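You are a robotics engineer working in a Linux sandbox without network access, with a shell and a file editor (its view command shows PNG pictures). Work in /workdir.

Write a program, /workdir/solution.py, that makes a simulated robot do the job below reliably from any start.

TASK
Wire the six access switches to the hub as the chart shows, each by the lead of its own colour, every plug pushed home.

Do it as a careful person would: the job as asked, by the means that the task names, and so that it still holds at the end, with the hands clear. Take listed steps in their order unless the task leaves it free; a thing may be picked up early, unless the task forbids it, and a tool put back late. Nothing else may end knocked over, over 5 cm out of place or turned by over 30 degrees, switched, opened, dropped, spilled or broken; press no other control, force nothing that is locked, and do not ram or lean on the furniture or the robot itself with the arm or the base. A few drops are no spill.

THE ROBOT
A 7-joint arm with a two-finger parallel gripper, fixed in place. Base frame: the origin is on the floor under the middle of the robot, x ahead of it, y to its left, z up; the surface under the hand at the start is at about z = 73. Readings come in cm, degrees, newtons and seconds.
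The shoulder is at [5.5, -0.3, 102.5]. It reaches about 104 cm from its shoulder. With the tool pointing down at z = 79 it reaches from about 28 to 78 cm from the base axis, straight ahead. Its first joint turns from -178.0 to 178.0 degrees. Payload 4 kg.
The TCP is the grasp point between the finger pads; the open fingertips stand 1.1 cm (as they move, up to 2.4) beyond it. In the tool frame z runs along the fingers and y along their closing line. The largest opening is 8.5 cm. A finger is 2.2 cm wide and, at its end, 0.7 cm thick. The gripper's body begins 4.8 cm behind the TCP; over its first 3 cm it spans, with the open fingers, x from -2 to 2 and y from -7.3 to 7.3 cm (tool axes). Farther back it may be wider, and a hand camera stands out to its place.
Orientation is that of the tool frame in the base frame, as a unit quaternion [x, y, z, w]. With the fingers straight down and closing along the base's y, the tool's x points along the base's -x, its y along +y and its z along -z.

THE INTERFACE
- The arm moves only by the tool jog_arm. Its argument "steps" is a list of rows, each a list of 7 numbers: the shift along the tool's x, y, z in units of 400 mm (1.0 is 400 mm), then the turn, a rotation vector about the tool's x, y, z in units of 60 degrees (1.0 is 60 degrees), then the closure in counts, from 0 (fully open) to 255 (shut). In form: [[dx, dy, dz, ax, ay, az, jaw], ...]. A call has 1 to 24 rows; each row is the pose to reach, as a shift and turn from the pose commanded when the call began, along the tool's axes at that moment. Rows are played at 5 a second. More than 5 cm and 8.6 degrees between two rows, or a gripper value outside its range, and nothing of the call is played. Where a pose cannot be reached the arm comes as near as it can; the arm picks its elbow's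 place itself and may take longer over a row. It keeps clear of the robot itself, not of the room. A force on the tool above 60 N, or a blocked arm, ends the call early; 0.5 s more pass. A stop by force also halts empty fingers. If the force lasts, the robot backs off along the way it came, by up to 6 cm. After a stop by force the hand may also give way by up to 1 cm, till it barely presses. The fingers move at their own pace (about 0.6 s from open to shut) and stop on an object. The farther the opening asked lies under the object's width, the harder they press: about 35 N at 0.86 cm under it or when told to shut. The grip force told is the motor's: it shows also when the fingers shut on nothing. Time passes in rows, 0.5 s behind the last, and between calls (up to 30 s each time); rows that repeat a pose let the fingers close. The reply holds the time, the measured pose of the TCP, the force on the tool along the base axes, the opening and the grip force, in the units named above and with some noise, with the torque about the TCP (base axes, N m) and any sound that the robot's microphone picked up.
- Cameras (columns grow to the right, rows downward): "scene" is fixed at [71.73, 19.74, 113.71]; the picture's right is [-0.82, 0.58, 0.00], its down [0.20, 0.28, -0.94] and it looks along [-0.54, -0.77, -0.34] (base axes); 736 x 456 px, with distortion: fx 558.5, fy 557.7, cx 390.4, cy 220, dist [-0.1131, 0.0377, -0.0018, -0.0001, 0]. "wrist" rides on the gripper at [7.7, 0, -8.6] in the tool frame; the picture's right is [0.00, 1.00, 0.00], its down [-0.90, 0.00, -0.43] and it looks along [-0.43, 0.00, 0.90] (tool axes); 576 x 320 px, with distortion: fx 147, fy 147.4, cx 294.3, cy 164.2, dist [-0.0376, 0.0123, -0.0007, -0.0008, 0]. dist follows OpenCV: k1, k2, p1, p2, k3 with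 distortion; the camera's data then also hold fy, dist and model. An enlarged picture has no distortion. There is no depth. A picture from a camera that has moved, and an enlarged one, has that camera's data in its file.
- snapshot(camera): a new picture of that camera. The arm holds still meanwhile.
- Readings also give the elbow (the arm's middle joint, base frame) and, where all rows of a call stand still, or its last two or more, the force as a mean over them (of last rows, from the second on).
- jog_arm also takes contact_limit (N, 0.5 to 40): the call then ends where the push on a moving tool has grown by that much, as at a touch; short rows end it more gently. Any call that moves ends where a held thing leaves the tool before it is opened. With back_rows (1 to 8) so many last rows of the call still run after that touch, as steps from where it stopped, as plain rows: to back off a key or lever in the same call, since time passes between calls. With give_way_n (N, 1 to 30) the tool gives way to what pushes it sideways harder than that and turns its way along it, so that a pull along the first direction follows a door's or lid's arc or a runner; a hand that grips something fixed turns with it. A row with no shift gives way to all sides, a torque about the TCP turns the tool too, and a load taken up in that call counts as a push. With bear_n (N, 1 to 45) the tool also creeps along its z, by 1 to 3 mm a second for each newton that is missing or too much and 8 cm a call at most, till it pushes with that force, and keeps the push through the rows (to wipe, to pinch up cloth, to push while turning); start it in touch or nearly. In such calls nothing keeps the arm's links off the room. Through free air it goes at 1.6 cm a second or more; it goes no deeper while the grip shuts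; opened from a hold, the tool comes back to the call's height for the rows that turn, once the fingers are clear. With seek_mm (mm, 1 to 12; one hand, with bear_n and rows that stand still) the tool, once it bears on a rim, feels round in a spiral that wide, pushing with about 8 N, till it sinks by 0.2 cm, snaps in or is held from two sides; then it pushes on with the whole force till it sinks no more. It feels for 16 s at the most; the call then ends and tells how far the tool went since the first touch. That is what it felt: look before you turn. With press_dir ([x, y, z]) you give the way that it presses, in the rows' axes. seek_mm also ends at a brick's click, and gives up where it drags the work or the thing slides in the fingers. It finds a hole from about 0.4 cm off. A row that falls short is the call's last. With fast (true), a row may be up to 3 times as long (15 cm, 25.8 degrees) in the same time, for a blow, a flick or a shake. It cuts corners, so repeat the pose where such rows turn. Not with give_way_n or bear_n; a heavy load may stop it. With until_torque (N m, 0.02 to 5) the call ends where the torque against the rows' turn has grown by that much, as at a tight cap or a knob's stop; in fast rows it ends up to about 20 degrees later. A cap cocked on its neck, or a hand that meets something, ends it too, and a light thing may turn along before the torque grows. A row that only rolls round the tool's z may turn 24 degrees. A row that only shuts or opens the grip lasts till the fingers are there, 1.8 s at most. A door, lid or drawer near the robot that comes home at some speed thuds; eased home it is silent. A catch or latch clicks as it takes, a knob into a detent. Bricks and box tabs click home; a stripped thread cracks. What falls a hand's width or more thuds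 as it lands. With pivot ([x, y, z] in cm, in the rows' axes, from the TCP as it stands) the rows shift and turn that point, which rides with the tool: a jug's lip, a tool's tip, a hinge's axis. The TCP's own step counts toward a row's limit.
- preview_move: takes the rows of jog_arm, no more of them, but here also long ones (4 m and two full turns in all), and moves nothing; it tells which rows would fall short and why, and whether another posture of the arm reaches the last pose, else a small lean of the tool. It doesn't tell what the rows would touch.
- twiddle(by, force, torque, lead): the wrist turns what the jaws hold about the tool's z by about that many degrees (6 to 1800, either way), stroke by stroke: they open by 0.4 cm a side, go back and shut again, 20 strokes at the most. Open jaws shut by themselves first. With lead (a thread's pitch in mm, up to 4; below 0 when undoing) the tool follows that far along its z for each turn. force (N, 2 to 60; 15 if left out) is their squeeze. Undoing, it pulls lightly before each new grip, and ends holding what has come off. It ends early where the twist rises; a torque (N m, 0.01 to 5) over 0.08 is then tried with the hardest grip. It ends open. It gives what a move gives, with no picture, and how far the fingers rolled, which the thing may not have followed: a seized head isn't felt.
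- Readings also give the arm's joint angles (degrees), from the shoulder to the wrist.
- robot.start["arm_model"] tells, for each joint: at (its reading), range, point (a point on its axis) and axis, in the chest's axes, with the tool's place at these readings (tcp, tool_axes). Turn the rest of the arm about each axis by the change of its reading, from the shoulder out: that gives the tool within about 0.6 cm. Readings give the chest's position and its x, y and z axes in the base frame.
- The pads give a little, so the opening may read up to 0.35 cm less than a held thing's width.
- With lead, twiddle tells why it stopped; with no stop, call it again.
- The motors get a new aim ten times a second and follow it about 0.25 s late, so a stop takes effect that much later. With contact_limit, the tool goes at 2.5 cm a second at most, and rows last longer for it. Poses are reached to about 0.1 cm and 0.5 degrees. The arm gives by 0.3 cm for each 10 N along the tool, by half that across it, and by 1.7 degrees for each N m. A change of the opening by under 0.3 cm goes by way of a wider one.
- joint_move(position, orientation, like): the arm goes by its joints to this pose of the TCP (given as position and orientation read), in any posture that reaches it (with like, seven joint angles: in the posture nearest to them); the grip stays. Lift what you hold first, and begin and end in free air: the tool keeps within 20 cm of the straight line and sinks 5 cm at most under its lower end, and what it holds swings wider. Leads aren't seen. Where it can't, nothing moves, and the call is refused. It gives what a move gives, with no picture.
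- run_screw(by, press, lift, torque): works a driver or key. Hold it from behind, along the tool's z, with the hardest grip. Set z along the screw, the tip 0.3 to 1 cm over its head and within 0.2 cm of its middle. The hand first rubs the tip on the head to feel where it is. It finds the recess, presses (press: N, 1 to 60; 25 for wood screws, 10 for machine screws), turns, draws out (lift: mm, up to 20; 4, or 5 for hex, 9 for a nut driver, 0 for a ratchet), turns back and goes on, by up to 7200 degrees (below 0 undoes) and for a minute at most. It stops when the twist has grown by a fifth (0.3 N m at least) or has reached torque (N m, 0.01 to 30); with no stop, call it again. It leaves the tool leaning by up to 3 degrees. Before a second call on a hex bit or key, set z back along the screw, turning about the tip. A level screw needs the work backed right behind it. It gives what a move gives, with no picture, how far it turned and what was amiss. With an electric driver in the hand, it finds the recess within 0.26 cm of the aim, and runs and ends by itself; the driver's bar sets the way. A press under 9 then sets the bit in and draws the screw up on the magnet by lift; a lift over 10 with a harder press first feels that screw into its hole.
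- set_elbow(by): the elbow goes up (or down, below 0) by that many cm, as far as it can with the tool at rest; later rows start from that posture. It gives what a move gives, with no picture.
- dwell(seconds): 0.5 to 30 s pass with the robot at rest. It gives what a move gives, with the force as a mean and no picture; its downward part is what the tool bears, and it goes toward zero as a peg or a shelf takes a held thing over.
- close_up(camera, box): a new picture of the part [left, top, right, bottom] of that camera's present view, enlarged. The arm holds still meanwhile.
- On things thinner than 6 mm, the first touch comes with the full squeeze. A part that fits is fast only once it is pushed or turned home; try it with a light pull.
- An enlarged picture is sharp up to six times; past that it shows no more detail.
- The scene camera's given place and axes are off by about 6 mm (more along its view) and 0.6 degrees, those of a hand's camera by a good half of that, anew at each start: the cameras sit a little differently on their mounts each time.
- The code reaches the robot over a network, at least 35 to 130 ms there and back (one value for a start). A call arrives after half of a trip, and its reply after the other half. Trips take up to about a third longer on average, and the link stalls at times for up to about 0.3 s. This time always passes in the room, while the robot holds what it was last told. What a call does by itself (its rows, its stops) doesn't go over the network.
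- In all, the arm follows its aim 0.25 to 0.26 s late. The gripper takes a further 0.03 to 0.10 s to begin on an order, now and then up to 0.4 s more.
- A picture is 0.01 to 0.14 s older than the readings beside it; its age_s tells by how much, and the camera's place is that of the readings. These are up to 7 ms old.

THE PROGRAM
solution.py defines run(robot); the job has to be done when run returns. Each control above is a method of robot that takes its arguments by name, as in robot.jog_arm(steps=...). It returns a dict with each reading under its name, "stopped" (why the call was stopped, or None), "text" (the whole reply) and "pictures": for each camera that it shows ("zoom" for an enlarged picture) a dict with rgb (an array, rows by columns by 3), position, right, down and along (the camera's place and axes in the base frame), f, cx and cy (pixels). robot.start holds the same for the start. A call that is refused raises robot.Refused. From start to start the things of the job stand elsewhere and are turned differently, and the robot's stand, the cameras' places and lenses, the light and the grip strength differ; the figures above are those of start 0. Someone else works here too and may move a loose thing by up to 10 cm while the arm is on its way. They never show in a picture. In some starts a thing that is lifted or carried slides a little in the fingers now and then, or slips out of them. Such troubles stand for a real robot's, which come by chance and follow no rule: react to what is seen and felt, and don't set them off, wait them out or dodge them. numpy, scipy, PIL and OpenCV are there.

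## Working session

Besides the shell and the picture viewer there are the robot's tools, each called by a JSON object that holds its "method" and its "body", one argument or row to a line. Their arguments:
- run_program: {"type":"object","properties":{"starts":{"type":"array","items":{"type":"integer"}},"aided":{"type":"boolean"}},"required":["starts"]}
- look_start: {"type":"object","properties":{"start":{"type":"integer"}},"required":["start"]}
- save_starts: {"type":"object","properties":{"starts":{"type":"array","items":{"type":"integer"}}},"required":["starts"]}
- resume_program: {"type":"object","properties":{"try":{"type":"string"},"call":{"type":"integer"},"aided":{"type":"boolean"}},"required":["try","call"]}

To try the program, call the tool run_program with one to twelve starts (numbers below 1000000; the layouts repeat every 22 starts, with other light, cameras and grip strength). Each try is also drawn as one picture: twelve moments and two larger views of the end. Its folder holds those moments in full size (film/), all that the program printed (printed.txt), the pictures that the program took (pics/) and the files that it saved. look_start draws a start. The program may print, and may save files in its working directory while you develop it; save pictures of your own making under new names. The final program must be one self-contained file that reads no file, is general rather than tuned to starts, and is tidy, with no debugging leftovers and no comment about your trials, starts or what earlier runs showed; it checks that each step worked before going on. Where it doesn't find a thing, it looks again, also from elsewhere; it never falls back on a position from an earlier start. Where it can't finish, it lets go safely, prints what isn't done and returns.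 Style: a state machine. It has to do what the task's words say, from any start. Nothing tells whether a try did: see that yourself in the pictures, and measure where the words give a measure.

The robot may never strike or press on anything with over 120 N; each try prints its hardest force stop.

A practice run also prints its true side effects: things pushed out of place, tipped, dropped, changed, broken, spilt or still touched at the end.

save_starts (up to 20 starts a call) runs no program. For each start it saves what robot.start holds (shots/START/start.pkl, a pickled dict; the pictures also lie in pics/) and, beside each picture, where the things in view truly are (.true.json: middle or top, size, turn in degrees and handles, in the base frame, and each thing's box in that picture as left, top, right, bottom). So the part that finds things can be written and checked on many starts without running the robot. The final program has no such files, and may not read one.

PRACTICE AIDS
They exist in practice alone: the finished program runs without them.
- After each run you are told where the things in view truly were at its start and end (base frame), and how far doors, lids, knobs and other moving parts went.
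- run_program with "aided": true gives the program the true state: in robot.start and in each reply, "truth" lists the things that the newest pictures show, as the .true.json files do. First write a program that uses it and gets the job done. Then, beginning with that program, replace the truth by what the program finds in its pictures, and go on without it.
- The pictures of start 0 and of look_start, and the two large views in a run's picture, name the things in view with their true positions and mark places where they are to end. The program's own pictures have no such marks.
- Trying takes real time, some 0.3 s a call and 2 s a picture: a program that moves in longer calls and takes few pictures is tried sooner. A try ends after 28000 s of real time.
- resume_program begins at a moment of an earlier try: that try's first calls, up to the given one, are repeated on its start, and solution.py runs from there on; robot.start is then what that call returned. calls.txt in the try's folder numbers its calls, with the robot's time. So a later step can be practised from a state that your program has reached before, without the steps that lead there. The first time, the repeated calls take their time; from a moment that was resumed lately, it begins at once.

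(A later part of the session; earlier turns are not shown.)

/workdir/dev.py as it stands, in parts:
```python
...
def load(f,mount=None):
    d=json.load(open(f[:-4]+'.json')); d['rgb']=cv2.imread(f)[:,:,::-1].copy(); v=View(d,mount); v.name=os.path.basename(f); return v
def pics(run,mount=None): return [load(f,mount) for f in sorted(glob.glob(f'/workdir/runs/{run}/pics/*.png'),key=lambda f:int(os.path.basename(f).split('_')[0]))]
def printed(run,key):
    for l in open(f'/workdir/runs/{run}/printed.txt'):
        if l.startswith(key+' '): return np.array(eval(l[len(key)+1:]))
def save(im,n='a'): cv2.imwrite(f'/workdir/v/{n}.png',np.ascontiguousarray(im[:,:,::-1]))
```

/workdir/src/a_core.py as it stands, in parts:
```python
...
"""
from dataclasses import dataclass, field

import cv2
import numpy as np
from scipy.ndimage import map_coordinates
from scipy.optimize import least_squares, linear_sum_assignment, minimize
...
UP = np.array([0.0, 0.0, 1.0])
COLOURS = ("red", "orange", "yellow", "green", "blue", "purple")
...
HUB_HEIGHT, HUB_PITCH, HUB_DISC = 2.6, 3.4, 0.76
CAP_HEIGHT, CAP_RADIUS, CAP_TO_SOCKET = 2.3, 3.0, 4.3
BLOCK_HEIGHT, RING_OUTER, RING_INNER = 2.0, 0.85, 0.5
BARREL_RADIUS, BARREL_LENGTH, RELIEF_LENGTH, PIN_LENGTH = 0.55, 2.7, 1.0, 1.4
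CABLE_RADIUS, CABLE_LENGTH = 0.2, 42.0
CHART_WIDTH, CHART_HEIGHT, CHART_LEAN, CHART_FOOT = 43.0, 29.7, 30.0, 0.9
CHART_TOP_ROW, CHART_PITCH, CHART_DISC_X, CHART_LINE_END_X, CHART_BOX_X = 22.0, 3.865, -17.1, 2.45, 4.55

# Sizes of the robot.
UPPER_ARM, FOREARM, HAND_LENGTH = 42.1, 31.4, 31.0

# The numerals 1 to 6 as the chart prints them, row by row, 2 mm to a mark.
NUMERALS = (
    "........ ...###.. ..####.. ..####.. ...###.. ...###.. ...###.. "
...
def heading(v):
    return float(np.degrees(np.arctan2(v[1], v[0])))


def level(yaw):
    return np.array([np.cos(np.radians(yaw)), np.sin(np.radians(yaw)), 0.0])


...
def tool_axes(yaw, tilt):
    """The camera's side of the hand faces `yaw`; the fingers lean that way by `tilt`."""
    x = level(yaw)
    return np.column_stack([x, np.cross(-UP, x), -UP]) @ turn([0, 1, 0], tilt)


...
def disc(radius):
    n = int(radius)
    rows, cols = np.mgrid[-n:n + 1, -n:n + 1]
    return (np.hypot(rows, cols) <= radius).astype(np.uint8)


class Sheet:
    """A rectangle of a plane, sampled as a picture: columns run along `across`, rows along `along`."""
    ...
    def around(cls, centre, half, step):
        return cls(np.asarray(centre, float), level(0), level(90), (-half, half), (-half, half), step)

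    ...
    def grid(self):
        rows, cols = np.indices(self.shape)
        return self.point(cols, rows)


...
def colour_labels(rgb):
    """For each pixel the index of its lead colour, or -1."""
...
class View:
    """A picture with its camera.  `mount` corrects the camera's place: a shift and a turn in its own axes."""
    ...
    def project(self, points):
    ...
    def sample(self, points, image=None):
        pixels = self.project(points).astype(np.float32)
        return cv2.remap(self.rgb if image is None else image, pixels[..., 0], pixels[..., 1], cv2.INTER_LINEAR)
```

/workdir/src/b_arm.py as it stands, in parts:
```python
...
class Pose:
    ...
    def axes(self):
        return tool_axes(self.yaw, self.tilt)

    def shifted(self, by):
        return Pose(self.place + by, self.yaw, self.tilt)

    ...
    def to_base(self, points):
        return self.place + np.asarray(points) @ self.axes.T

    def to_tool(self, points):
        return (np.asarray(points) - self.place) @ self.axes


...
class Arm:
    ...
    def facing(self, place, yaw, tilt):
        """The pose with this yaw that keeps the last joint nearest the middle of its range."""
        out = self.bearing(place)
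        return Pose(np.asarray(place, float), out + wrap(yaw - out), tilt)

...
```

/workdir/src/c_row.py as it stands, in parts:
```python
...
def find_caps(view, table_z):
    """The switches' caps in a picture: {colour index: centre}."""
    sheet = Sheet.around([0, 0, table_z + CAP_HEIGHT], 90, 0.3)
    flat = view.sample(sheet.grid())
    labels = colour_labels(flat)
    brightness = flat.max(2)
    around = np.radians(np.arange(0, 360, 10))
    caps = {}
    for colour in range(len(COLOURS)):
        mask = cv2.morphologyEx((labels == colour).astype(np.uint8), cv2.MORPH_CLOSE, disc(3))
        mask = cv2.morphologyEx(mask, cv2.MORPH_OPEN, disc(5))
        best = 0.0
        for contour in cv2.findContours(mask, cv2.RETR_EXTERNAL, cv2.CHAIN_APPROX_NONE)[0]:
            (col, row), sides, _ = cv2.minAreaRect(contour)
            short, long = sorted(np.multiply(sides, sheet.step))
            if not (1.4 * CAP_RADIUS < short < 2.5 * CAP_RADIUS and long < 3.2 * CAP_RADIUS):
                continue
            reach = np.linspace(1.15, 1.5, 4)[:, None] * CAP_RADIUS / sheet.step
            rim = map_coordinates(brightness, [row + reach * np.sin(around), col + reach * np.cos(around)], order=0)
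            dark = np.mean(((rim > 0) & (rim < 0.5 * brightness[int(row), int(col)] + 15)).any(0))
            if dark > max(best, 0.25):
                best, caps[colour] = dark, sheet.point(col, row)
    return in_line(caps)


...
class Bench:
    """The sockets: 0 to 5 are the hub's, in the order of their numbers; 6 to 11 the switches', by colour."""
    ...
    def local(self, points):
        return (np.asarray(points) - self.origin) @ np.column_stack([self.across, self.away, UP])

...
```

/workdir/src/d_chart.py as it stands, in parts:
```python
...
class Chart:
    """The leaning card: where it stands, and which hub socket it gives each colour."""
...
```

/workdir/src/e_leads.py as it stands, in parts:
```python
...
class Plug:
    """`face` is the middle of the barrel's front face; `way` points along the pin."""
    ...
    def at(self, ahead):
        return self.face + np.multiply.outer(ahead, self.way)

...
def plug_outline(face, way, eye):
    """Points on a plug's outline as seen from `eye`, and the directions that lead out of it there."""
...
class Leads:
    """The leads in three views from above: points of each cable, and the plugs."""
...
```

```bash
cd /workdir && cat src/e_leads.py src/x_collect.py dev.py mont.py; nproc; free -g
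```

```text
# ---------------------------------------------------------------- the leads

@dataclass
class Plug:
    """`face` is the middle of the barrel's front face; `way` points along the pin."""
    colour: int
    face: np.ndarray
    way: np.ndarray
    score: float = 0.0

    def at(self, ahead):
        return self.face + np.multiply.outer(ahead, self.way)

    @property
    def middle(self):
        return self.at(-BARREL_LENGTH / 2)

    @property
    def tail(self):
        return self.at(-BARREL_LENGTH - RELIEF_LENGTH)

    @property
    def pitch(self):
        return float(np.degrees(np.arcsin(np.clip(self.way[2], -1, 1))))


def colourfulness(rgb, colour):
    """How strongly each pixel has this colour, whatever its brightness."""
    hue = np.radians(np.mean(HUES[colour]) - np.array([0, 120, 240]))
    rgb = rgb.astype(np.float32)
    strength = rgb @ np.cos(hue).astype(np.float32) / (rgb.max(-1) + 15)
    aside = rgb @ np.sin(hue).astype(np.float32) / (rgb.max(-1) + 15)
    return np.maximum(strength - 1.5 * np.abs(aside), 0)


def plug_likeness(views, colour, faces, ways):
    """For many guesses at once: how much of a plug's shape has the colour, less how much around it has."""
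    inside = [(s, r) for s in (-0.2, -0.8, -1.35, -1.9, -2.5) for r in (-0.36, 0, 0.36)] + [(-3.1, 0), (-3.5, 0)] * 3
    outside = [(s, r) for s in (-0.3, -1.35, -2.4, -3.3) for r in (-0.78, 0.78)] + [(0.6, 0), (1.0, 0)] * 3
    ahead, aside = np.array(inside + outside).T
    weight = np.r_[np.full(len(inside), 1 / len(inside)), np.full(len(outside), -1 / len(outside))]
    total = 0
    for view in views:
        sides = unit(np.cross(ways, faces - view.place))
        points = faces[:, None] + ahead[:, None] * ways[:, None] + aside[:, None] * sides[:, None]
        total = total + (view.lookup(view.labels, points, -1) == colour) @ weight
    return total / len(views)


def plug_outline(face, way, eye):
    """Points on a plug's outline as seen from `eye`, and the directions that lead out of it there."""
    side = unit(np.cross(way, face - eye))
    near = np.cross(way, side)
    points, normals = [], []
    for sign in (-1, 1):
        for ahead in np.linspace(-0.25, 0.25 - BARREL_LENGTH, 7):
            points.append(face + ahead * way + sign * BARREL_RADIUS * side)
            normals.append(sign * side)
    for ahead, outward, arcs in ((0, way, (-50, -38, -26, 26, 38, 50)), (-BARREL_LENGTH, -way, (-64, -58, 58, 64))):
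        centre = face + ahead * way
        rim = near if (eye - centre) @ outward < 0 else -near
        rim = rim * np.sign(near @ (eye - centre))
        for arc in np.radians(arcs):
            points.append(centre + (BARREL_RADIUS - 0.03) * (np.cos(arc) * rim + np.sin(arc) * side))
            normals.append(outward)
    return np.array(points), np.array(normals)


def outline_edges(view, plug, search):
    """Where the colour really ends near each outline point: pixels, their normals, and which were found."""
    points, normals = plug_outline(plug.face, plug.way, view.place)
    pixels = view.project(points)
    across = unit(view.project(points + 0.05 * normals) - pixels)
    scale = view.scale(plug.face)
    steps = np.arange(-search * scale - 1, search * scale + 1.01, 0.5)
    places = (pixels[:, None] + steps[:, None] * across[:, None]).astype(np.float32)
    profile = colourfulness(cv2.remap(view.rgb, places[..., 0], places[..., 1], cv2.INTER_LINEAR), plug.colour)
    drop = np.maximum(-np.diff(cv2.GaussianBlur(profile, (7, 1), 1.2), axis=1), 0)
    peak = drop.argmax(1)
    weight = drop ** 2 * (np.abs(np.arange(drop.shape[1]) - peak[:, None]) <= 4)
    offset = weight @ (steps[1:] - 0.25) / (weight.sum(1) + 1e-12)
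    found = (drop.max(1) > 0.02) & (peak > 0) & (peak < drop.shape[1] - 1) & view.sees(points, 3)
    return pixels + offset[:, None] * across, across, found


def fit_plug(views, plug, basis, spread, searches=(0.35, 0.2, 0.15)):
    """Moves a plug till its outline lies on the edges in the views.

    Each row of `basis` is a shift and a tilt that is left free, with `spread` as its likely size.
    Returns the plug and the share of the outline that fits.
    """
    def moved(x):
        change = x @ basis
        way = unit(plug.way + change[3:])
        return Plug(plug.colour, plug.middle + change[:3] + way * BARREL_LENGTH / 2, way, plug.score)

    def misses(x):
        now = moved(x)
        return np.concatenate([
            ((view.project(plug_outline(now.face, now.way, view.place)[0]) - pixels) * across).sum(1)[found]
            for view, (pixels, across, found) in zip(views, edges)])

    x = np.zeros(len(basis))
    for search in searches:
        edges = [outline_edges(view, moved(x), search) for view in views]
        x = least_squares(lambda x: np.r_[misses(x), x / spread], x, loss="cauchy", f_scale=1.0,
                          x_scale=spread, ftol=1e-3).x
    allowed = max(1.2, 0.04 * max(view.scale(plug.face) for view in views))
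    return moved(x), np.sum(np.abs(misses(x)) < allowed) / sum(len(found) for _, _, found in edges)


def fit_free_plug(views, plug):
    side = unit(np.cross(plug.way, UP + 0.01))
    tilts = np.array([side, np.cross(side, plug.way)])
    basis = np.block([[np.eye(3), np.zeros((3, 3))], [np.zeros((2, 3)), tilts]])
    return fit_plug(views, plug, basis, np.array([1.0, 1.0, 1.0, 0.5, 0.5]))


class Leads:
    """The leads in three views from above: points of each cable, and the plugs."""

    def __init__(self, views, bench, chart):
        self.views, self.bench = views, bench
        for view in views:
            self.blank_fixed_colours(view, bench, chart)
        self.points, self.plugs = [], []
        for colour in range(len(COLOURS)):
            points, girth = self.carve(colour)
            keep = (chart.clearance(points) > 0.7) | (points[:, 2] < bench.table_z + 1.3)
            self.points.append(thinned(points[keep], 0.25))
            self.plugs.append(self.find_plugs(colour, points[keep], girth[keep]))

    @staticmethod
    def blank_fixed_colours(view, bench, chart):
        """Takes the caps, their socket rings and the chart's discs out of a view's colour labels."""
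        circle = np.array([level(yaw) for yaw in range(0, 360, 20)])
        for colour in range(len(COLOURS)):
            cap = bench.caps[colour] + (CAP_RADIUS + 0.15) * circle
            shapes = [np.vstack([cap, cap - 1.1 * UP]), bench.sockets[6 + colour] + (RING_OUTER + 0.15) * circle]
            shapes += [middle + 2.1 * circle[:, :2] @ [chart.across, chart.upward] for middle, _ in chart.marks()]
            blank = np.zeros(view.labels.shape, np.uint8)
            for shape in shapes:
                if view.sees(shape).any():
                    cv2.fillConvexPoly(blank, cv2.convexHull(np.rint(view.project(shape)).astype(np.int32)), 1)
            view.labels[(blank > 0) & (view.labels == colour)] = -1

    def carve(self, colour):
        """Points that have the colour in all views, and the least half-width in cm that it has there."""
        masks = [(view.labels == colour).astype(np.uint8) for view in self.views]
        first = self.views[0]
        rays = first.rays(np.argwhere(masks[0])[:, ::-1])
        rays = rays[rays[:, 2] < -0.3]
        ground = self.bench.local(first.place + rays * (self.bench.table_z - first.place[2]) / rays[:, 2:])
        rays = rays[(np.abs(ground[:, 0]) < 75) & (ground[:, 1] > -25) & (ground[:, 1] < 50)]
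        heights = self.bench.table_z + np.r_[np.arange(0.1, 4, 0.15), np.arange(4, 20, 0.25)]
        points = (first.place + rays[:, None] * ((heights - first.place[2]) / rays[:, 2:])[..., None]).reshape(-1, 3)
        for view, mask in zip(self.views[1:], masks[1:]):
            points = points[view.lookup(mask, points, 0) > 0]
        girth = np.full(len(points), np.inf)
        for view, mask in zip(self.views, masks):
            depth = cv2.distanceTransform(cv2.morphologyEx(mask, cv2.MORPH_CLOSE, disc(2)), cv2.DIST_L2, 5) - 0.5
            girth = np.minimum(girth, view.lookup(depth, points, 0) / view.scale(points))
        return points, girth

    def find_plugs(self, colour, points, girth):
        ways = np.array([np.cos(pitch) * level(yaw) + np.sin(pitch) * UP for yaw in range(0, 360, 10)
                         for pitch in np.radians([-85, -60, -40, -20, 0, 20, 40])])
        ahead = BARREL_LENGTH / 2 + np.arange(-1.0, 1.01, 0.25)
        plugs = []
        for _ in range(5):
            if not len(points) or girth.max() < 0.27:
                break
            near = np.linalg.norm(points - points[girth.argmax()], axis=1)
            core = (near < 1.5) & (girth > 0.75 * girth.max())
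            middle = points[core].mean(0)
            faces = (middle + ahead[:, None, None] * ways).reshape(-1, 3)
            guesses = np.tile(ways, (len(ahead), 1))
            likeness = plug_likeness(self.views, colour, faces, guesses)
            best = likeness.argmax()
            used = near < 1.5
            if likeness[best] > 0.45:
                plug, fitting = fit_free_plug(self.views, Plug(colour, faces[best], guesses[best]))
                plug.score = min(plug_likeness(self.views, colour, plug.face[None], plug.way[None])[0], fitting + 0.15)
                if plug.score > 0.55 and all(np.linalg.norm(plug.middle - p.middle) > 1.0 for p in plugs):
                    plugs.append(plug)
                    used |= distance_to_segment(points, plug.face, plug.tail) < 1.1
            points, girth = points[~used], girth[~used]
        return sorted(plugs, key=lambda plug: -plug.score)[:2]


def thinned(points, cell):
    """One point, the mean, for each cube of that size."""
    if not len(points):
        return points
    _, group, counts = np.unique(np.floor(points / cell), axis=0, return_inverse=True, return_counts=True)
    return np.stack([np.bincount(group.ravel(), points[:, k]) for k in range(3)], 1) / counts[:, None]


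def distance_to_segment(points, a, b):
    share = np.clip((points - a) @ (b - a) / ((b - a) @ (b - a)), 0, 1)
    return np.linalg.norm(points - a - np.multiply.outer(share, b - a), axis=-1)
import time
def run(robot):
    np.set_printoptions(precision=3,suppress=True,linewidth=200)
    arm=Arm(robot); t0=time.time()
    scene=View(robot.start['pictures']['scene'])
    caps=find_caps(scene,TABLE_Z); P=np.array(list(caps.values())); mid=P.mean(0)
    U=np.linalg.svd(P-mid)[2][0]; V=np.cross(UP,U)
    if V@(mid-arm.shoulder)<0: U,V=-U,-V
    arm.go(Pose(arm.pose.place*[1,1,0]+[0,0,106],arm.pose.yaw,0))
    print(arm.go(arm.aimed_at(mid,heading(V),10,38)),arm.joints); t=time.time(); arm.raise_elbow(); print(arm.joints,arm.elbow,time.time()-t)
    caps=find_caps(arm.snapshot(),TABLE_Z); print(len(caps)); P=np.array([caps[k] for k in range(6)]); mid=P.mean(0)
    U=np.linalg.svd(P-mid)[2][0]; V=np.cross(UP,U)
    if V@(mid-arm.shoulder)<0: U,V=-U,-V
    arm.go(arm.aimed_at(mid,heading(V),10,33))
    hub=find_hub(arm.close_up(box_around([mid-12*U,mid+12*U],5)),mid*[1,1,0]+[0,0,TABLE_Z+HUB_HEIGHT],U)
    sw={}
    for side in (-1,1):
        ks=[k for k in range(6) if side*((P[k]-mid)@U)>0]
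        v=arm.close_up(box_around(P[ks],7))
        for k in ks: sw[k]=find_socket(v,P[k]+(BLOCK_HEIGHT-CAP_HEIGHT)*UP,k,6)
    
    b=Bench(np.vstack([hub,[sw[k] for k in range(6)]]),P)
    order=np.argsort(b.local(b.sockets)[:,0]); groups=[order[:3],order[3:9],order[9:]]
    for g,yaw,tilt in ((0,0,0),(0,70,15),(1,80,-10),(1,0,-12),(2,10,0),(2,-75,15),(1,-90,30)):
        pose=arm.aimed_at(b.sockets[groups[g]].mean(0),heading(V)+yaw,tilt,23)
        ok=arm.can_follow(pose) and arm.go(pose,pose)
        for G in groups:
            c=b.sockets[G].mean(0); w=arm.wide_view()
            if w.sees(c,20) and unit(w.place-c)[2]>0.55: b.look(arm.close_up(box_around(b.sockets[G],2)),1.2)
    arm.mount,m=b.adjust(arm.mount); print(arm.mount[:3],np.degrees(arm.mount[3:]),len(m),m.mean(),m.max())
    b.caps=b.sockets[6:]+CAP_TO_SOCKET*-b.away+(CAP_HEIGHT-BLOCK_HEIGHT)*UP
    print('sockets',b.sockets.tolist()); print('mount',arm.mount.tolist()); print(b.local(b.sockets).T,b.table_z)
    pose=arm.aimed_at(b.point(0,38,13),heading(V),50,42); print(arm.can_follow(pose),arm.go(pose),arm.joints)
    box=[b.point(x,y,z) for x in (-36,26) for y,z in ((28,0),(46,24))]
    ch=read_chart(arm.close_up(box),b); print(ch and ch.wiring)
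    ch2=read_chart(View(zoom_on(robot,'scene',scene,box)),b); print(ch2 and ch2.wiring); ch=ch or ch2
    print('chart',[*map(float,ch.foot),heading(ch.across)])
    vs=[]; t=time.time()
    for u,v,tilt in ((-17,4,14),(0,22,-4),(15,4,14)):
        R=tool_axes(heading(V),tilt); pose=arm.facing(b.point(u,v,39)-R@arm.lens_place,heading(V),tilt)
        print(round(arm.strain(pose),2),arm.go(pose),arm.joints)
        vs.append(arm.mosaic([b.point(x,y) for x in (-46,46) for y in (-13,35)]))
    print(time.time()-t); t=time.time()
    import pickle; pickle.dump([dict(rgb=v.rgb,position=v.told_place,right=v.told_axes[0],down=v.told_axes[1],along=v.told_axes[2],f=v.focal[0],cx=v.centre[0],cy=v.centre[1]) for v in vs],open('survey.pkl','wb'))
    L=Leads(vs,b,ch); print(time.time()-t,[len(p) for p in L.plugs])
    print(time.time()-t0)
import json,glob,re,pickle,time,os,sys
for f in sorted(glob.glob('/workdir/src/[a-w]_*.py')): exec(compile(open(f).read(),f,'exec'))
np.set_printoptions(precision=3,suppress=True,linewidth=200)
def load(f,mount=None):
    d=json.load(open(f[:-4]+'.json')); d['rgb']=cv2.imread(f)[:,:,::-1].copy(); v=View(d,mount); v.name=os.path.basename(f); return v
def pics(run,mount=None): return [load(f,mount) for f in sorted(glob.glob(f'/workdir/runs/{run}/pics/*.png'),key=lambda f:int(os.path.basename(f).split('_')[0]))]
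def printed(run,key):
    for l in open(f'/workdir/runs/{run}/printed.txt'):
        if l.startswith(key+' '): return np.array(eval(l[len(key)+1:]))
def save(im,n='a'): cv2.imwrite(f'/workdir/v/{n}.png',np.ascontiguousarray(im[:,:,::-1]))
import cv2,numpy as np,pickle,sys
d=sys.argv[1]+'/'; cols=int(sys.argv[2]); ims=[]
for n in sys.argv[3:]:
    if n.endswith('.png'): im=cv2.imread(d+n)
    else:
        P=pickle.load(open(d+n+'.pkl','rb'))['pictures']; im=list(P.values())[0]['rgb'][:,:,::-1]
    im=cv2.resize(im,(int(im.shape[1]*320/im.shape[0]),320),interpolation=cv2.INTER_AREA)[:,:576]; o=np.zeros((320,576,3),np.uint8); o[:,:im.shape[1]]=im
    cv2.putText(o,n,(4,14),0,.5,(0,255,255),1); ims.append(o)
while len(ims)%cols: ims.append(ims[0]*0)
cv2.imwrite('v/a.png',np.vstack([np.hstack(ims[i:i+cols]) for i in range(0,len(ims),cols)]))
2
               total        used        free      shared  buff/cache   available
Mem:               3           0           3           0           0           3
Swap:              0           0           0
```

```bash
cd /workdir && cat > t7.py <<'EOF'
from dev import *
import sys
run=sys.argv[1]
mount=printed(run,'mount'); S=printed(run,'sockets'); c=printed(run,'chart')
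b=Bench(S,S[6:]); b.caps=b.sockets[6:]+CAP_TO_SOCKET*-b.away+(CAP_HEIGHT-BLOCK_HEIGHT)*UP
ch=Chart(c[:3],c[3])
vs=[View(p,mount) for p in pickle.load(open(f'runs/{run}/survey.pkl','rb'))]
t=time.time(); L=Leads(vs,b,ch); print(time.time()-t)
for k in range(6):
    print(COLOURS[k],len(L.points[k]))
    for p in L.plugs[k]: print('   ',p.at(-1.15),b.local(p.middle),round(heading(p.way)),round(p.pitch),round(p.score,2))
v=vs[0]; im=v.rgb.copy(); print([v.rgb.shape for v in vs])
for k in range(6):
    for p in L.plugs[k]:
        for q in v.project(plug_outline(p.face,p.way,v.place)[0]): cv2.circle(im,tuple(np.rint(q).astype(int)),1,(255,255,255),-1)
save(im)
EOF
python3 t7.py 009_start5; ls runs/009_start5; python3 - <<'EOF'
import json
for t in json.load(open('/workdir/shots/5/pics/000_scene.true.json')) if True else []:
    print(t)
EOF
```

```text
2.8829455375671387
red 1973
    [ 43.702 -49.771  73.539] [27.601  8.679  0.575] -71 -1 1.0
    [50.732 -7.616 73.402] [-14.209  15.632   0.447] 53 -3 1.0
orange 1581
    [ 49.289 -41.857  73.53 ] [19.674 14.329  0.57 ] -91 -2 1.0
    [46.606  4.19  73.38 ] [-25.976  11.58    0.41 ] 78 1 0.93
yellow 1783
    [62.341  8.832 73.246] [-30.632  27.387   0.225] 100 16 1.0
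    [ 63.839 -38.021  73.458] [15.831 28.87   0.485] -88 2 0.97
green 1801
    [53.5    2.679 73.318] [-24.469  18.476   0.368] 78 -4 0.91
    [ 29.968 -35.291  74.139] [13.208 -4.855  1.261] -142 -26 0.79
blue 1960
    [53.469 -4.527 73.364] [-17.259  18.481   0.391] 88 2 1.0
    [ 53.424 -51.318  73.452] [29.133 18.465  0.484] -90 1 1.0
purple 2089
    [56.562 -7.049 73.376] [-14.738  21.585   0.415] 91 -1 1.0
    [ 59.463 -53.783  73.57 ] [31.616 24.444  0.667] -71 -18 0.59
[(505, 1011, 3), (541, 1261, 3), (511, 1046, 3)]
calls.txt
film
film.png
pics
printed.txt
solution.py
survey.pkl
time_s
things
```

View /workdir/start0/pics/000_scene.png

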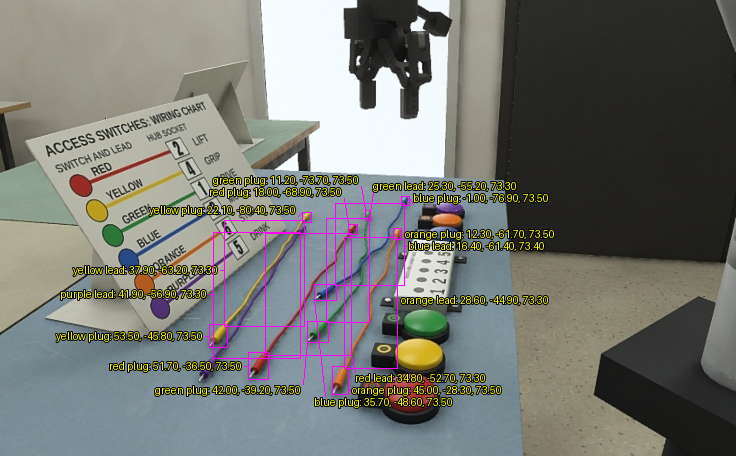

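View /workdir/v/a.png

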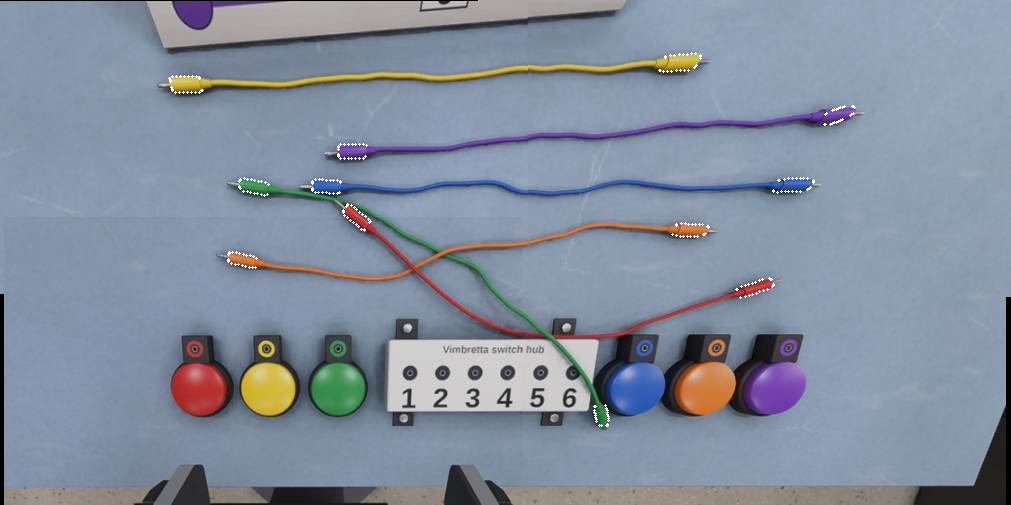

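```bash
cd /workdir && ls runs/009_start5/things shots/5 shots/5/pics; head -c 1500 runs/009_start5/things/*; cat runs/009_start5/time_s; cat runs/009_start5/printed.txt | cut -c1-300
```

```text
shots/5:
pics
start.pkl

shots/5/pics:
000_scene.json
000_scene.png
000_scene.true.json
000_wrist.json
000_wrist.png
000_wrist.true.json
True [-42.4  -1.6   4.2 111.3  -7.8  63.5  49.1]
[-42.4  -1.6   4.2 111.3  -7.8  63.5  48.9] [  4.66   0.38 144.59] 0.49407100677490234
6
[ 0.148 -0.146 -0.471] [ 0.216  0.159 -0.001] 57 0.012641637019856653 0.02871808873668607
sockets [[34.976439969020674, -13.475746799502442, 75.56528641704134], [34.974709044542315, -16.87574635889954, 75.56528641704134], [34.972978120063964, -20.275745918296636, 75.56528641704134], [34.97124719558561, -23.67574547769373, 75.56528641704134], [34.96951627110726, -27.075745037090826, 75.56
mount [0.1484676099452714, -0.146075128684952, -0.470734219315344, 0.0037625429972522224, 0.0027726087882958645, -2.5234241746631074e-05]
[[ -8.5    -5.1    -1.7     1.7     5.1     8.5   -30.998  23.506 -23.498 -16.008  16.006  31.007]
 [ -0.     -0.     -0.     -0.     -0.     -0.      2.488   2.499   2.491   2.491   2.499   2.496]
 [  2.6     2.6     2.6     2.6     2.6     2.6     2.021   2.021   2.021   2.021   2.021   2.021]] 72.96528641704134
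True True [ 71.  -53.5  66.3 119.   67.5  42.8 -26.6]
{0: 1, 2: 3, 3: 0, 4: 2, 1: 5, 5: 4}
{0: 1, 2: 3, 3: 0, 4: 2, 1: 5, 5: 4}
chart [66.47706558796988, -10.640078889520643, 73.86528641704135, -86.31250940432686]
0.0 True [ 74.4 -33.6  52.3 125.1  35.   66.7 -35.7]
0.0 True [115.3 -46.3 100.2  73.9  44.5  98.1  -6.7]
0.0 True [ 68.4 -51.9  80.1  95.1  48.6  80.3  11.5]
8.648739337921143
2.6606786251068115 [2, 2, 2, 2, 2, 2]
43.2310688495636ls: cannot access 'runs/009_start5/things': No such file or directory
head: cannot open 'runs/009_start5/things/*' for reading: No such file or directory
cat: runs/009_start5/time_s: No such file or directory
```

```bash
cd /workdir && cat > t8.py <<'EOF'
from dev import *
v=pics('009_start6')[-1]; print(v.name)
sheet = Sheet.around([35, -30, 73 + CAP_HEIGHT], 45, 0.15)
flat=v.sample(sheet.grid()); lab=colour_labels(flat)
pal=np.array([[255,0,0],[255,128,0],[255,255,0],[0,255,0],[0,0,255],[200,0,255],[0,0,0]],np.uint8)
save(np.hstack([flat,pal[lab]]))
print(find_caps(v,73))
EOF
python3 t8.py
```

```text
006_wrist.png
{0: array([33.45, -1.8 , 75.3 ]), 3: array([ 33.45, -16.2 ,  75.3 ]), 4: array([ 33.075, -47.475,  75.3  ]), 5: array([ 33. , -62.1,  75.3])}
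```

View /workdir/v/a.png

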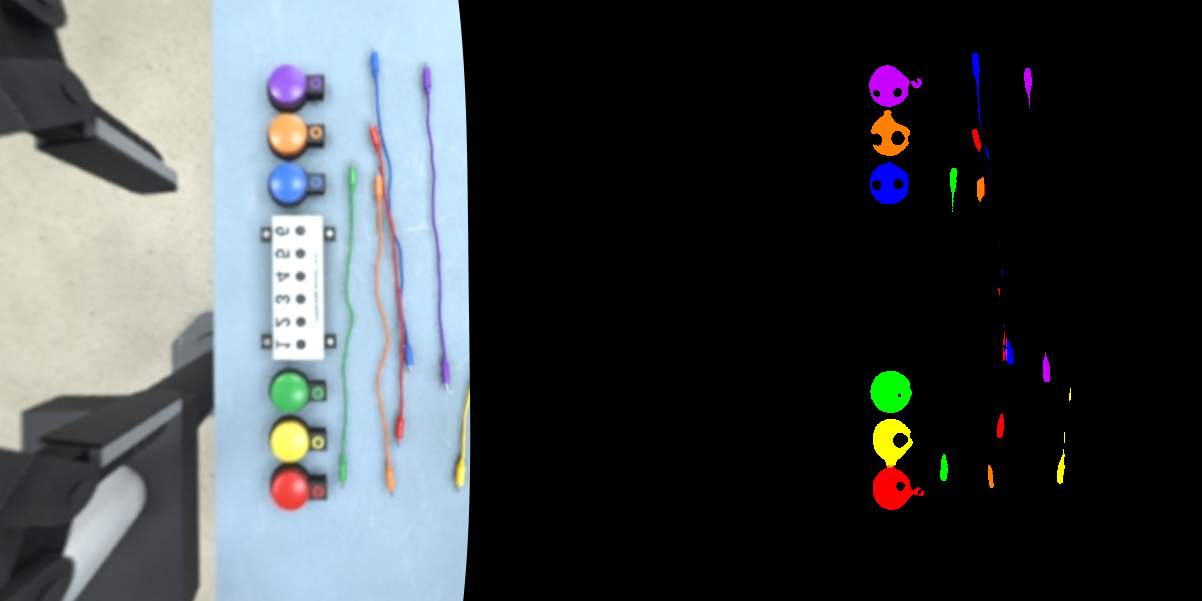

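```bash
cd /workdir && python3 - <<'EOF'
s=open('src/c_row.py').read()
s=s.replace("""        mask = cv2.morphologyEx((labels == colour).astype(np.uint8), cv2.MORPH_CLOSE, disc(3))
        mask = cv2.morphologyEx(mask, cv2.MORPH_OPEN, disc(5))
""","""        mask = cv2.morphologyEx((labels == colour).astype(np.uint8), cv2.MORPH_CLOSE, disc(4))
        mask = cv2.morphologyEx(binary_fill_holes(mask).astype(np.uint8), cv2.MORPH_OPEN, disc(5))
""")
open('src/c_row.py','w').write(s)
s=open('src/a_core.py').read()
s=s.replace("from scipy.ndimage import map_coordinates","from scipy.ndimage import binary_fill_holes, map_coordinates")
open('src/a_core.py','w').write(s)
EOF
python3 t8.py; python3 - <<'EOF'
from dev import *
for s in sorted(map(int,os.listdir('shots'))):
    st=pickle.load(open(f'shots/{s}/start.pkl','rb'))
    print(s,len(find_caps(View(st['pictures']['scene']),73)),len(find_caps(View(st['pictures']['wrist']),73)),end=' | ')
print(st['text']); print(st.keys())
EOF
cat runs/007_start0/solution.py | head -80; tail -30 runs/007_start0/printed.txt | cut -c1-250
```

```text
006_wrist.png
{0: array([33.45, -1.8 , 75.3 ]), 1: array([ 33.24, -54.57,  75.3 ]), 2: array([33.375, -9.225, 75.3  ]), 3: array([ 33.45, -16.2 ,  75.3 ]), 4: array([ 33.075, -47.475,  75.3  ]), 5: array([ 33. , -62.1,  75.3])}
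0 6 3 | 1 6 3 | 2 4 3 | 3 5 3 | 4 6 4 | 5 6 6 | 6 6 5 | 7 6 6 | 8 6 3 | 9 6 6 | 10 5 3 | 11 6 6 | 12 5 4 | 13 6 4 | 14 6 4 | 15 6 3 | 16 3 6 | 17 6 6 | 18 6 3 | 19 6 4 | 20 6 0 | 21 6 6 | 22 4 3 | 23 6 3 | 44 5 3 | 45 6 6 | clock: 0.0
position: [-1.03, -45.94, 101.54]
orientation: [0.0, 1.0, 0.0, 0.0]
contact_force: [-0.4, 0.2, -0.1]
torque: [-0.01, -0.01, 0.03]
grip_width: 8.48
grasp_force: 0.0
joint angles: [-98.9, 22.8, 0.0, 83.4, 0.0, 73.8, -81.1]
elbow: [3.22, -16.01, 141.01]
chest position: [-0.01, 0.0, 102.49]
chest axes: [[1.0, 0.0004, 0.0], [-0.0004, 1.0, 0.0], [0.0, 0.0, 1.0]]
dict_keys(['stopped', 'text', 'clock', 'position', 'orientation', 'contact_force', 'torque', 'grip_width', 'grasp_force', 'joint angles', 'elbow', 'chest position', 'chest axes', 'pictures', 'arm_model'])
import time, pickle
import numpy as np, cv2
from scipy.spatial.transform import Rotation as Rot

def unit(v):
    v=np.asarray(v,float); return v/np.linalg.norm(v)

class Arm:
    def __init__(s,robot):
        s.r=robot; s.last=robot.start; s.jaw=0; s.n=0
        s.take(robot.start)
    def take(s,rep):
        s.last=rep
        if 'position' in rep:
            s.p=np.array(rep['position'],float); s.R=Rot.from_quat(rep['orientation']).as_matrix()
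        return rep
    def rows(s,poses,jaw=None):
        out=[]
        for p,R in poses:
            d=s.R.T@(p-s.p)/40; a=Rot.from_matrix(s.R.T@R).as_rotvec(degrees=True)/60
            out.append([*map(float,d),*map(float,a),float(s.jaw if jaw is None else jaw)])
        return out
    def line(s,p,R,step=4.0,turn=8.0):
        p=np.asarray(p,float)
        rv=Rot.from_matrix(s.R.T@R).as_rotvec()
        n=max(1,int(np.ceil(max(np.linalg.norm(p-s.p)/step,np.degrees(np.linalg.norm(rv))/turn))))
        return [(s.p+(p-s.p)*k/n, s.R@Rot.from_rotvec(rv*k/n).as_matrix()) for k in range(1,n+1)]
    def move(s,p,R=None,step=4.0,turn=8.0,**kw):
        R=s.R if R is None else R
        poses=s.line(p,R,step,turn)
        while poses:
            rep=s.take(s.r.jog_arm(steps=s.rows(poses[:20]),**kw)); poses=poses[20:]
            if rep['stopped']: print('stopped',rep['stopped']); break
        return rep
    def grip(s,jaw,n=3):
        s.jaw=jaw
        return s.take(s.r.jog_arm(steps=[[0,0,0,0,0,0,float(jaw)]]*n))
    def save(s,name,rep):
        pickle.dump(rep,open(name+'.pkl','wb'))

def tool(yaw,tilt):
    """tool x points (horizontally) along yaw; tilt>0 leans the fingers toward tool +x"""
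    c,s_=np.cos(np.radians(yaw)),np.sin(np.radians(yaw))
    x=np.array([c,s_,0]); z=np.array([0,0,-1.]); y=np.cross(z,x)
    return np.column_stack([x,y,z])@Rot.from_euler('y',tilt,degrees=True).as_matrix()

def yaw_tilt(R):
    y=R[:,1]; yaw=np.degrees(np.arctan2(y[0],-y[1]))
    h=np.array([np.cos(np.radians(yaw)),np.sin(np.radians(yaw)),0])
    return yaw,np.degrees(np.arctan2(R[:,2]@h,-R[2,2]))
def wrap(a): return (a+180)%360-180
def azim(p): return np.degrees(np.arctan2(p[1],p[0]-6))
def go(a,p,yaw,tilt,step=3.0,turn=7.0,**kw):
    p=np.asarray(p,float)
    y0,t0=yaw_tilt(a.R); j7=a.last['joint angles'][6]
    y0=azim(a.p)+j7+wrap(y0-azim(a.p)-j7); y1=azim(p)+wrap(yaw-azim(p))
    n=max(1,int(np.ceil(max(np.linalg.norm(p-a.p)/step,np.hypot(y1-y0,tilt-t0)/turn))))
    poses=[(a.p+(p-a.p)*k/n,tool(y0+(y1-y0)*k/n,t0+(tilt-t0)*k/n)) for k in range(1,n+1)]
    while poses:
        rep=a.take(a.r.jog_arm(steps=a.rows(poses[:18]),**kw)); poses=poses[18:]
        if rep['stopped']: print('stopped',rep['stopped']); break
    return rep
def show(tag,rep):
    print(tag,rep.get('clock'),rep.get('position'),np.round(yaw_tilt(Rot.from_quat(rep['orientation']).as_matrix()),1),'F',rep['contact_force'],'T',rep['torque'],'w',rep['grip_width'],rep['grasp_force'],rep['joint angles'],rep['stopped'],[l for l in rep['text'].split('\n') if l.split(':')[0] not in ('clock','position','orientation','contact_force','torque','grip_width','grasp_force','joint angles','elbow','chest position','chest axes',"joints allow a turn about the tool's z of")])
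def box_for(rep_cam,P,zoom,W=576,H=320):
    c=np.array(rep_cam['position']); M=np.array([rep_cam['right'],rep_cam['down'],rep_cam['along']])
    q=M@(np.array(P)-c); u=q[0]/q[2]*rep_cam['f']+rep_cam['cx']; v=q[1]/q[2]*rep_cam['f']+rep_cam['cy']
    w,h=W/zoom/2,H/zoom/2
    u=np.clip(u,w,W-w); v=np.clip(v,h,H-h)
    return [int(u-w),int(v-h),int(u+w),int(v+h)]

def run(robot):
    a=Arm(robot) if 'position' in robot.start else None
    if a is None:
        robot.start.update(robot.dwell(seconds=.5)); a=Arm(robot)
    a.jaw=255
    sc=robot.snapshot(camera='scene')['pictures']['scene']
    def pics(tag,P,zs=6):
        z=robot.close_up(camera='wrist',box=[246,160,342,214]); a.save(f'{tag}_w',z)
        z=robot.close_up(camera='scene',box=box_for(sc,P,zs,736,456)); a.save(f'{tag}_s',z)
    [-0.25  0.1  -0.13] [0.1, 0.6, 0.9] stopped in row 4: the force on
at 0 0.2 [0.01 0.16 0.34]
stopped stopped in row 6: the force on the tool changed by as much as was asked; the commanded pose now lies on the row's line, as far along as the tool got
    [ 0.06  0.09 -0.29] [0.8, 1.8, -0.6] stopped in row 6: the force on
at 0 -0.2 [ 0.02 -0.18  0.19]
stopped stopped in row 4: the force on the tool changed by as much as was asked; the commanded pose now lies on the row's line, as far along as the tool got
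    [-0.02 -0.17 -0.14] [1.0, 0.2, 0.1] stopped in row 4: the force on
at 0 0 [-0.07 -0.05  0.25]
stopped stopped in row 5: the force on the tool changed by as much as was asked; the commanded pose now lies on the row's line, as far along as the tool got
    [-0.03 -0.05 -0.24] [1.0, -1.4, 0.9] stopped in row 5: the force on
stopped stopped in row 8: the force on the tool changed by as much as was asked; the commanded pose now lies on the row's line, as far along as the tool got
push 49.8 [24.68, -41.47, 78.94] [-45. -40.] F [0.1, -1.3, 0.3] T [-0.03, 0.04, 0.01] w 1.07 34.6 [-73.6, 71.0, -37.4, 57.0, 36.1, 102.9, -5.8] stopped in row 8: the force on the tool changed by as much as was asked; the commanded pose now lies on th
[ 0.03  0.02 -1.03]
dw 50.9 [24.66, -41.48, 78.94] [-45.  -40.2] F [-1.9, -2.2, 0.1] T [-0.08, 0.06, 0.07] w 1.07 34.9 [-73.7, 71.1, -37.4, 56.9, 36.1, 103.0, -5.5] None ['mean force: [-0.99, -1.36, -0.32]']
stopped stopped in row 8: the force on the tool changed by as much as was asked; the commanded pose now lies on the row's line, as far along as the tool got
push 53.1 [24.69, -41.51, 78.42] [-45.  -40.5] F [-1.1, -0.3, 1.1] T [-0.01, 0.11, 0.05] w 1.07 35.0 [-73.3, 71.7, -36.8, 56.3, 35.9, 103.0, -5.2] stopped in row 8: the force on the tool changed by as much as was asked; the commanded pose now lies on
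[ 0.04  0.02 -1.54]
dw 54.2 [24.68, -41.49, 78.43] [-45.1 -40.2] F [-0.2, -2.1, 0.8] T [-0.08, 0.08, 0.04] w 1.07 34.5 [-73.4, 71.4, -36.8, 56.8, 35.9, 102.6, -5.5] None ['mean force: [0.0, -2.2, -0.2]']
stopped stopped in row 8: the force on the tool changed by as much as was asked; the commanded pose now lies on the row's line, as far along as the tool got
push 56.4 [24.71, -41.51, 78.4] [-45.  -40.4] F [0.2, -2.4, 1.0] T [-0.08, 0.05, 0.02] w 1.07 34.8 [-73.1, 71.5, -36.2, 56.5, 35.6, 102.6, -5.3] stopped in row 8: the force on the tool changed by as much as was asked; the commanded pose now lies on t
[ 0.04  0.04 -1.56]
dw 57.5 [24.69, -41.51, 78.41] [-45.  -40.3] F [-0.4, -3.7, -0.2] T [-0.09, -0.02, 0.04] w 1.07 34.9 [-73.2, 71.4, -36.2, 56.7, 35.6, 102.5, -5.1] None ['mean force: [0.23, -3.21, 0.17]']
dw 59.6 [24.68, -41.48, 78.43] [-44.9 -39.8] F [0.6, -3.2, -3.6] T [-0.14, -0.05, 0.02] w 1.07 35.2 [-73.4, 70.9, -36.3, 57.6, 35.6, 101.7, -5.4] None ['mean force: [0.51, -3.91, -4.29]']
[ 0.03  0.04 -1.55]
dw 61.4 [24.68, -41.48, 78.43] [-44.8 -39.7] F [-0.1, -4.0, -7.4] T [-0.24, -0.06, 0.02] w 1.07 35.3 [-73.4, 70.9, -36.3, 57.6, 35.6, 101.7, -5.4] None ['mean force: [-0.67, -3.4, -8.02]']
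[ 0.04  0.05 -1.55]
dw 63.2 [24.67, -41.47, 78.7] [-44.9 -39.7] F [-1.5, -4.9, -9.3] T [-0.27, -0.06, 0.08] w 1.07 34.9 [-73.4, 70.6, -36.3, 57.8, 35.5, 101.7, -5.5] None ['mean force: [-1.12, -4.57, -9.29]']
[ 0.05  0.03 -1.28]
dw 65.0 [24.68, -41.46, 79.14] [-44.8 -39.9] F [-0.9, -2.9, -3.2] T [-0.18, -0.01, 0.03] w 1.07 35.2 [-73.4, 70.4, -36.3, 57.4, 35.3, 102.4, -5.2] None ['mean force: [-0.64, -2.75, -3.36]']
[ 0.03  0.02 -0.84]
```

```bash
cd /workdir && cat > src/f_room.py <<'EOF'
# ---------------------------------------------------------------- room for the hand

def hand_balls(width):
    """Balls that fill the hand at this opening: centres in the tool frame, radii, and which are fingertips."""
    half = width / 2
    finger = [(x, half + 0.35, z, 0.35) for x in (0.28, 0.82) for z in (2.1, 1.6, 1.05, 0.5)]
    finger += [(0.55, half + 0.7, -0.2, 0.7), (0.55, half + 0.75, -1.2, 0.75), (0.6, half + 1.2, -2.0, 0.85),
               (1.1, 0.7 * half + 0.9, -3.5, 1.0), (1.1, 0.4 * half + 1.2, -5.2, 1.0), (0.4, 4.6, -7.3, 1.5)]
    finger += [(0.4, y, z, 0.9) for y, z in np.linspace((half + 2.4, -2.7), (5.5 + 0.25 * half, -6.4), 5)]
    balls = [(sx * x, sy * y, z, r) for x, y, z, r in finger for sx in (-1, 1) for sy in (-1, 1)]
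    balls += [(0, y, -7.4, 2.2) for y in (-2.4, 0, 2.4)] + [(0, 0, z, 3.9) for z in (-11.5, -14)]
    balls += [(0, 0, z, 4.9) for z in range(-17, -38, -4)] + [(8, 0, -9.7, 2.0), (5.5, 0, -11, 1.3)]
    balls += [(-4.1, y, z, 1.6) for y in (-1.3, 0, 1.3) for z in (-9.7, -11.4)]
    balls += [(6, y, -15.5, 2.4) for y in (-3, 0, 3)]
    balls = np.array(balls, float)
    return balls[:, :3], balls[:, 3], balls[:, 3] < 0.5


def box_distance(points, low, high):
    return np.linalg.norm(np.maximum(np.maximum(np.subtract(low, points), np.subtract(points, high)), 0), axis=-1)


def post_distance(points, top, radius):
    offset = points - top
    return np.hypot(np.maximum(np.hypot(offset[..., 0], offset[..., 1]) - radius, 0), np.maximum(offset[..., 2], 0))


class Room:
    """What the hand has to keep off: the firm things, and the leads, which give way."""

    def __init__(self, bench, chart, taken, leads):
        self.bench, self.chart, self.taken = bench, chart, taken
        self.cables = leads.points
        self.trees = [cKDTree(points) for points in leads.points]
        self.top = max([bench.table_z, *(np.sort(points[:, 2])[-5] for points in leads.points if len(points) > 5)])

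    def clearance(self, points, but=None):
        """Distance to the hub, the switches, the chart and the standing plugs but the one in socket `but`."""
        bench = self.bench
        local = bench.local(points)
        folded = np.concatenate([np.abs(local[..., :1]), local[..., 1:]], -1)
        distances = [self.chart.clearance(points) - 0.4, box_distance(local, *HUB_BOX), box_distance(folded, *HUB_FEET)]
        for cap, socket in zip(bench.caps, bench.local(bench.sockets[6:])):
            distances.append(post_distance(points, cap, CAP_RADIUS + 0.5))
            distances.append(box_distance(local - socket, *BLOCK_BOX))
        for index in self.taken - {but}:
            top = bench.sockets[index] + (BARREL_LENGTH + RELIEF_LENGTH) * UP
            distances.append(post_distance(points, top, BARREL_RADIUS))
        return np.min(distances, 0)

    def hand_clearance(self, poses, width, but=None):
        """The least gap between hand and firm things; the fingertips may come nearer, and touch the table."""
        centres, radii, tips = hand_balls(width)
        points = np.array([pose.to_base(centres) for pose in poses])
        gaps = self.clearance(points, but) - radii + 0.2 * tips
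        return min(gaps.min(), (points[..., 2] - radii)[:, ~tips].min() - self.bench.table_z)

    def lead_distance(self, points, but=None):
        return np.min([tree.query(points, distance_upper_bound=8)[0].clip(max=8)
                       for colour, tree in enumerate(self.trees) if colour != but], 0)

    def brush(self, poses, width, but=None):
        """How deep the hand dips into leads other than the one of colour `but`, summed over these poses."""
        centres, radii, _ = hand_balls(width)
        points = np.array([pose.to_base(centres) for pose in poses])
        return np.maximum(radii - self.lead_distance(points, but), 0).max(1).sum()

    def pinch_gap(self, pose, width, but):
        """The gap between other leads and the space that the fingertips sweep as they come down and shut."""
        span = np.linspace(-width / 2 - 0.7, width / 2 + 0.7, 9)
        points = pose.to_base([(x, y, z) for x in (-1.0, -0.35, 0.35, 1.0) for y in span for z in (2.3, 1.6, 0.9)])
        return self.lead_distance(points, but).min()


@dataclass
class Grasp:
    pose: Pose
    width: float
    cost: float


def grip_pose(arm, plug, yaw, angle, behind, table_z):
    """The hand on a plug: the fingers at `angle` to it, their lower corner `behind` its face and flush with it."""
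    tilt = 90 + plug.pitch - angle
    under = np.sin(np.radians(plug.pitch)) * level(yaw) - np.cos(np.radians(plug.pitch)) * UP
    corner = plug.at(-behind) + BARREL_RADIUS * under
    corner[2] = max(corner[2], table_z)
    return arm.facing(corner - tool_axes(yaw, tilt) @ FINGER_CORNER, yaw, tilt)


def plan_grasp(arm, room, plug):
    """The best way to take a loose plug so that it can be plugged in, or None."""
    grasps = []
    for angle, behind, width in product((40, 46, 33), (2.0, 1.75, 2.25), (2.5, 2.0, 1.6)):
        pose = grip_pose(arm, plug, heading(plug.way), angle, behind, room.bench.table_z)
        descent = [pose.shifted(height * UP) for height in (0, 1.5, 4, 8)]
        strain = max(arm.strain(pose), arm.strain(descent[-1]))
        firm = room.hand_clearance(descent, width)
        if strain >= 1 or firm < 0.3:
            continue
        gap = room.pinch_gap(pose, width, plug.colour)
        cost = abs(angle - 40) / 15 + abs(behind - 2.0) + 0.6 * (2.5 - width) + 2 * strain ** 2 + max(0.8 - firm, 0) \
            + 8 * max(0.45 - gap, 0) + 0.3 * room.brush(descent, width, plug.colour)
        grasps.append(Grasp(pose, width, cost))
        if cost < 0.3:
            break
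    return min(grasps, key=lambda grasp: grasp.cost, default=None)


def plugging_pose(arm, socket, held, yaw):
    """The hand that has the plug `held` (in the tool frame) home in the socket."""
    tilt = -float(np.degrees(np.arctan2(held.way[0], held.way[2])))
    return arm.facing(socket - tool_axes(yaw, tilt) @ held.face, yaw, tilt)


def plan_plugging(arm, room, index, held, easy_yaw):
    """Ways to stand over a socket with a plug, the best first; the cable is least twisted at `easy_yaw`."""
    options = []
    for lean in range(-180, 180, 15):
        pose = plugging_pose(arm, room.bench.sockets[index], held, heading(room.bench.away) + lean)
        sweep = [pose.shifted(height * UP) for height in (0, 2, 5)]
        sweep += [pose.shifted(-back * pose.axes[:, 2]) for back in (2, 5)]
        strain = max(arm.strain(step) for step in sweep)
        firm = room.hand_clearance(sweep, RELEASE_WIDTH, but=index)
        if strain < 1 and firm > 0.3:
            cost = 2 * strain ** 2 + (lean / 90) ** 2 + abs(pose.yaw - easy_yaw) / 120 + max(1.0 - firm, 0) \
                + 0.25 * room.brush(sweep, RELEASE_WIDTH, held.colour)
            options.append(Grasp(pose, RELEASE_WIDTH, cost))
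    return sorted(options, key=lambda option: option.cost)
EOF
python3 - <<'EOF'
s=open('/workdir/src/a_core.py').read()
s=s.replace("from dataclasses import dataclass, field\n","from dataclasses import dataclass\nfrom enum import Enum, auto\nfrom itertools import product\n")
s=s.replace("""CABLE_RADIUS, CABLE_LENGTH = 0.2, 42.0
""","""CABLE_RADIUS, CABLE_LENGTH = 0.2, 42.0
HUB_BOX = ((-10.7, -4.1, 0.0), (10.7, 3.3, HUB_HEIGHT))
HUB_FEET = ((7.0, -6.3, 0.0), (9.5, 5.5, 0.5))
BLOCK_BOX = ((-1.4, -3.0, -BLOCK_HEIGHT), (1.4, 1.4, 0.0))
""")
s=s.replace("""UPPER_ARM, FOREARM, HAND_LENGTH = 42.1, 31.4, 31.0
""","""UPPER_ARM, FOREARM, HAND_LENGTH = 42.1, 31.4, 31.0
FINGER_CORNER = np.array([-1.1, 0.0, 2.4])
RELEASE_WIDTH = 1.8
""")
open('/workdir/src/a_core.py','w').write(s)
s=open('/workdir/src/e_leads.py').read()
s=s.replace('''        return float(np.degrees(np.arcsin(np.clip(self.way[2], -1, 1))))
''','''        return float(np.degrees(np.arcsin(np.clip(self.way[2], -1, 1))))

    def seen_from(self, pose):
        """This plug in the tool frame of a pose."""
        return Plug(self.colour, pose.to_tool(self.face), self.way @ pose.axes)

    def carried_to(self, pose):
        """This plug, given in the tool frame, with the hand at a pose."""
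        return Plug(self.colour, pose.to_base(self.face), pose.axes @ self.way)
''')
open('/workdir/src/e_leads.py','w').write(s)
EOF
```

```text
(no output)
```

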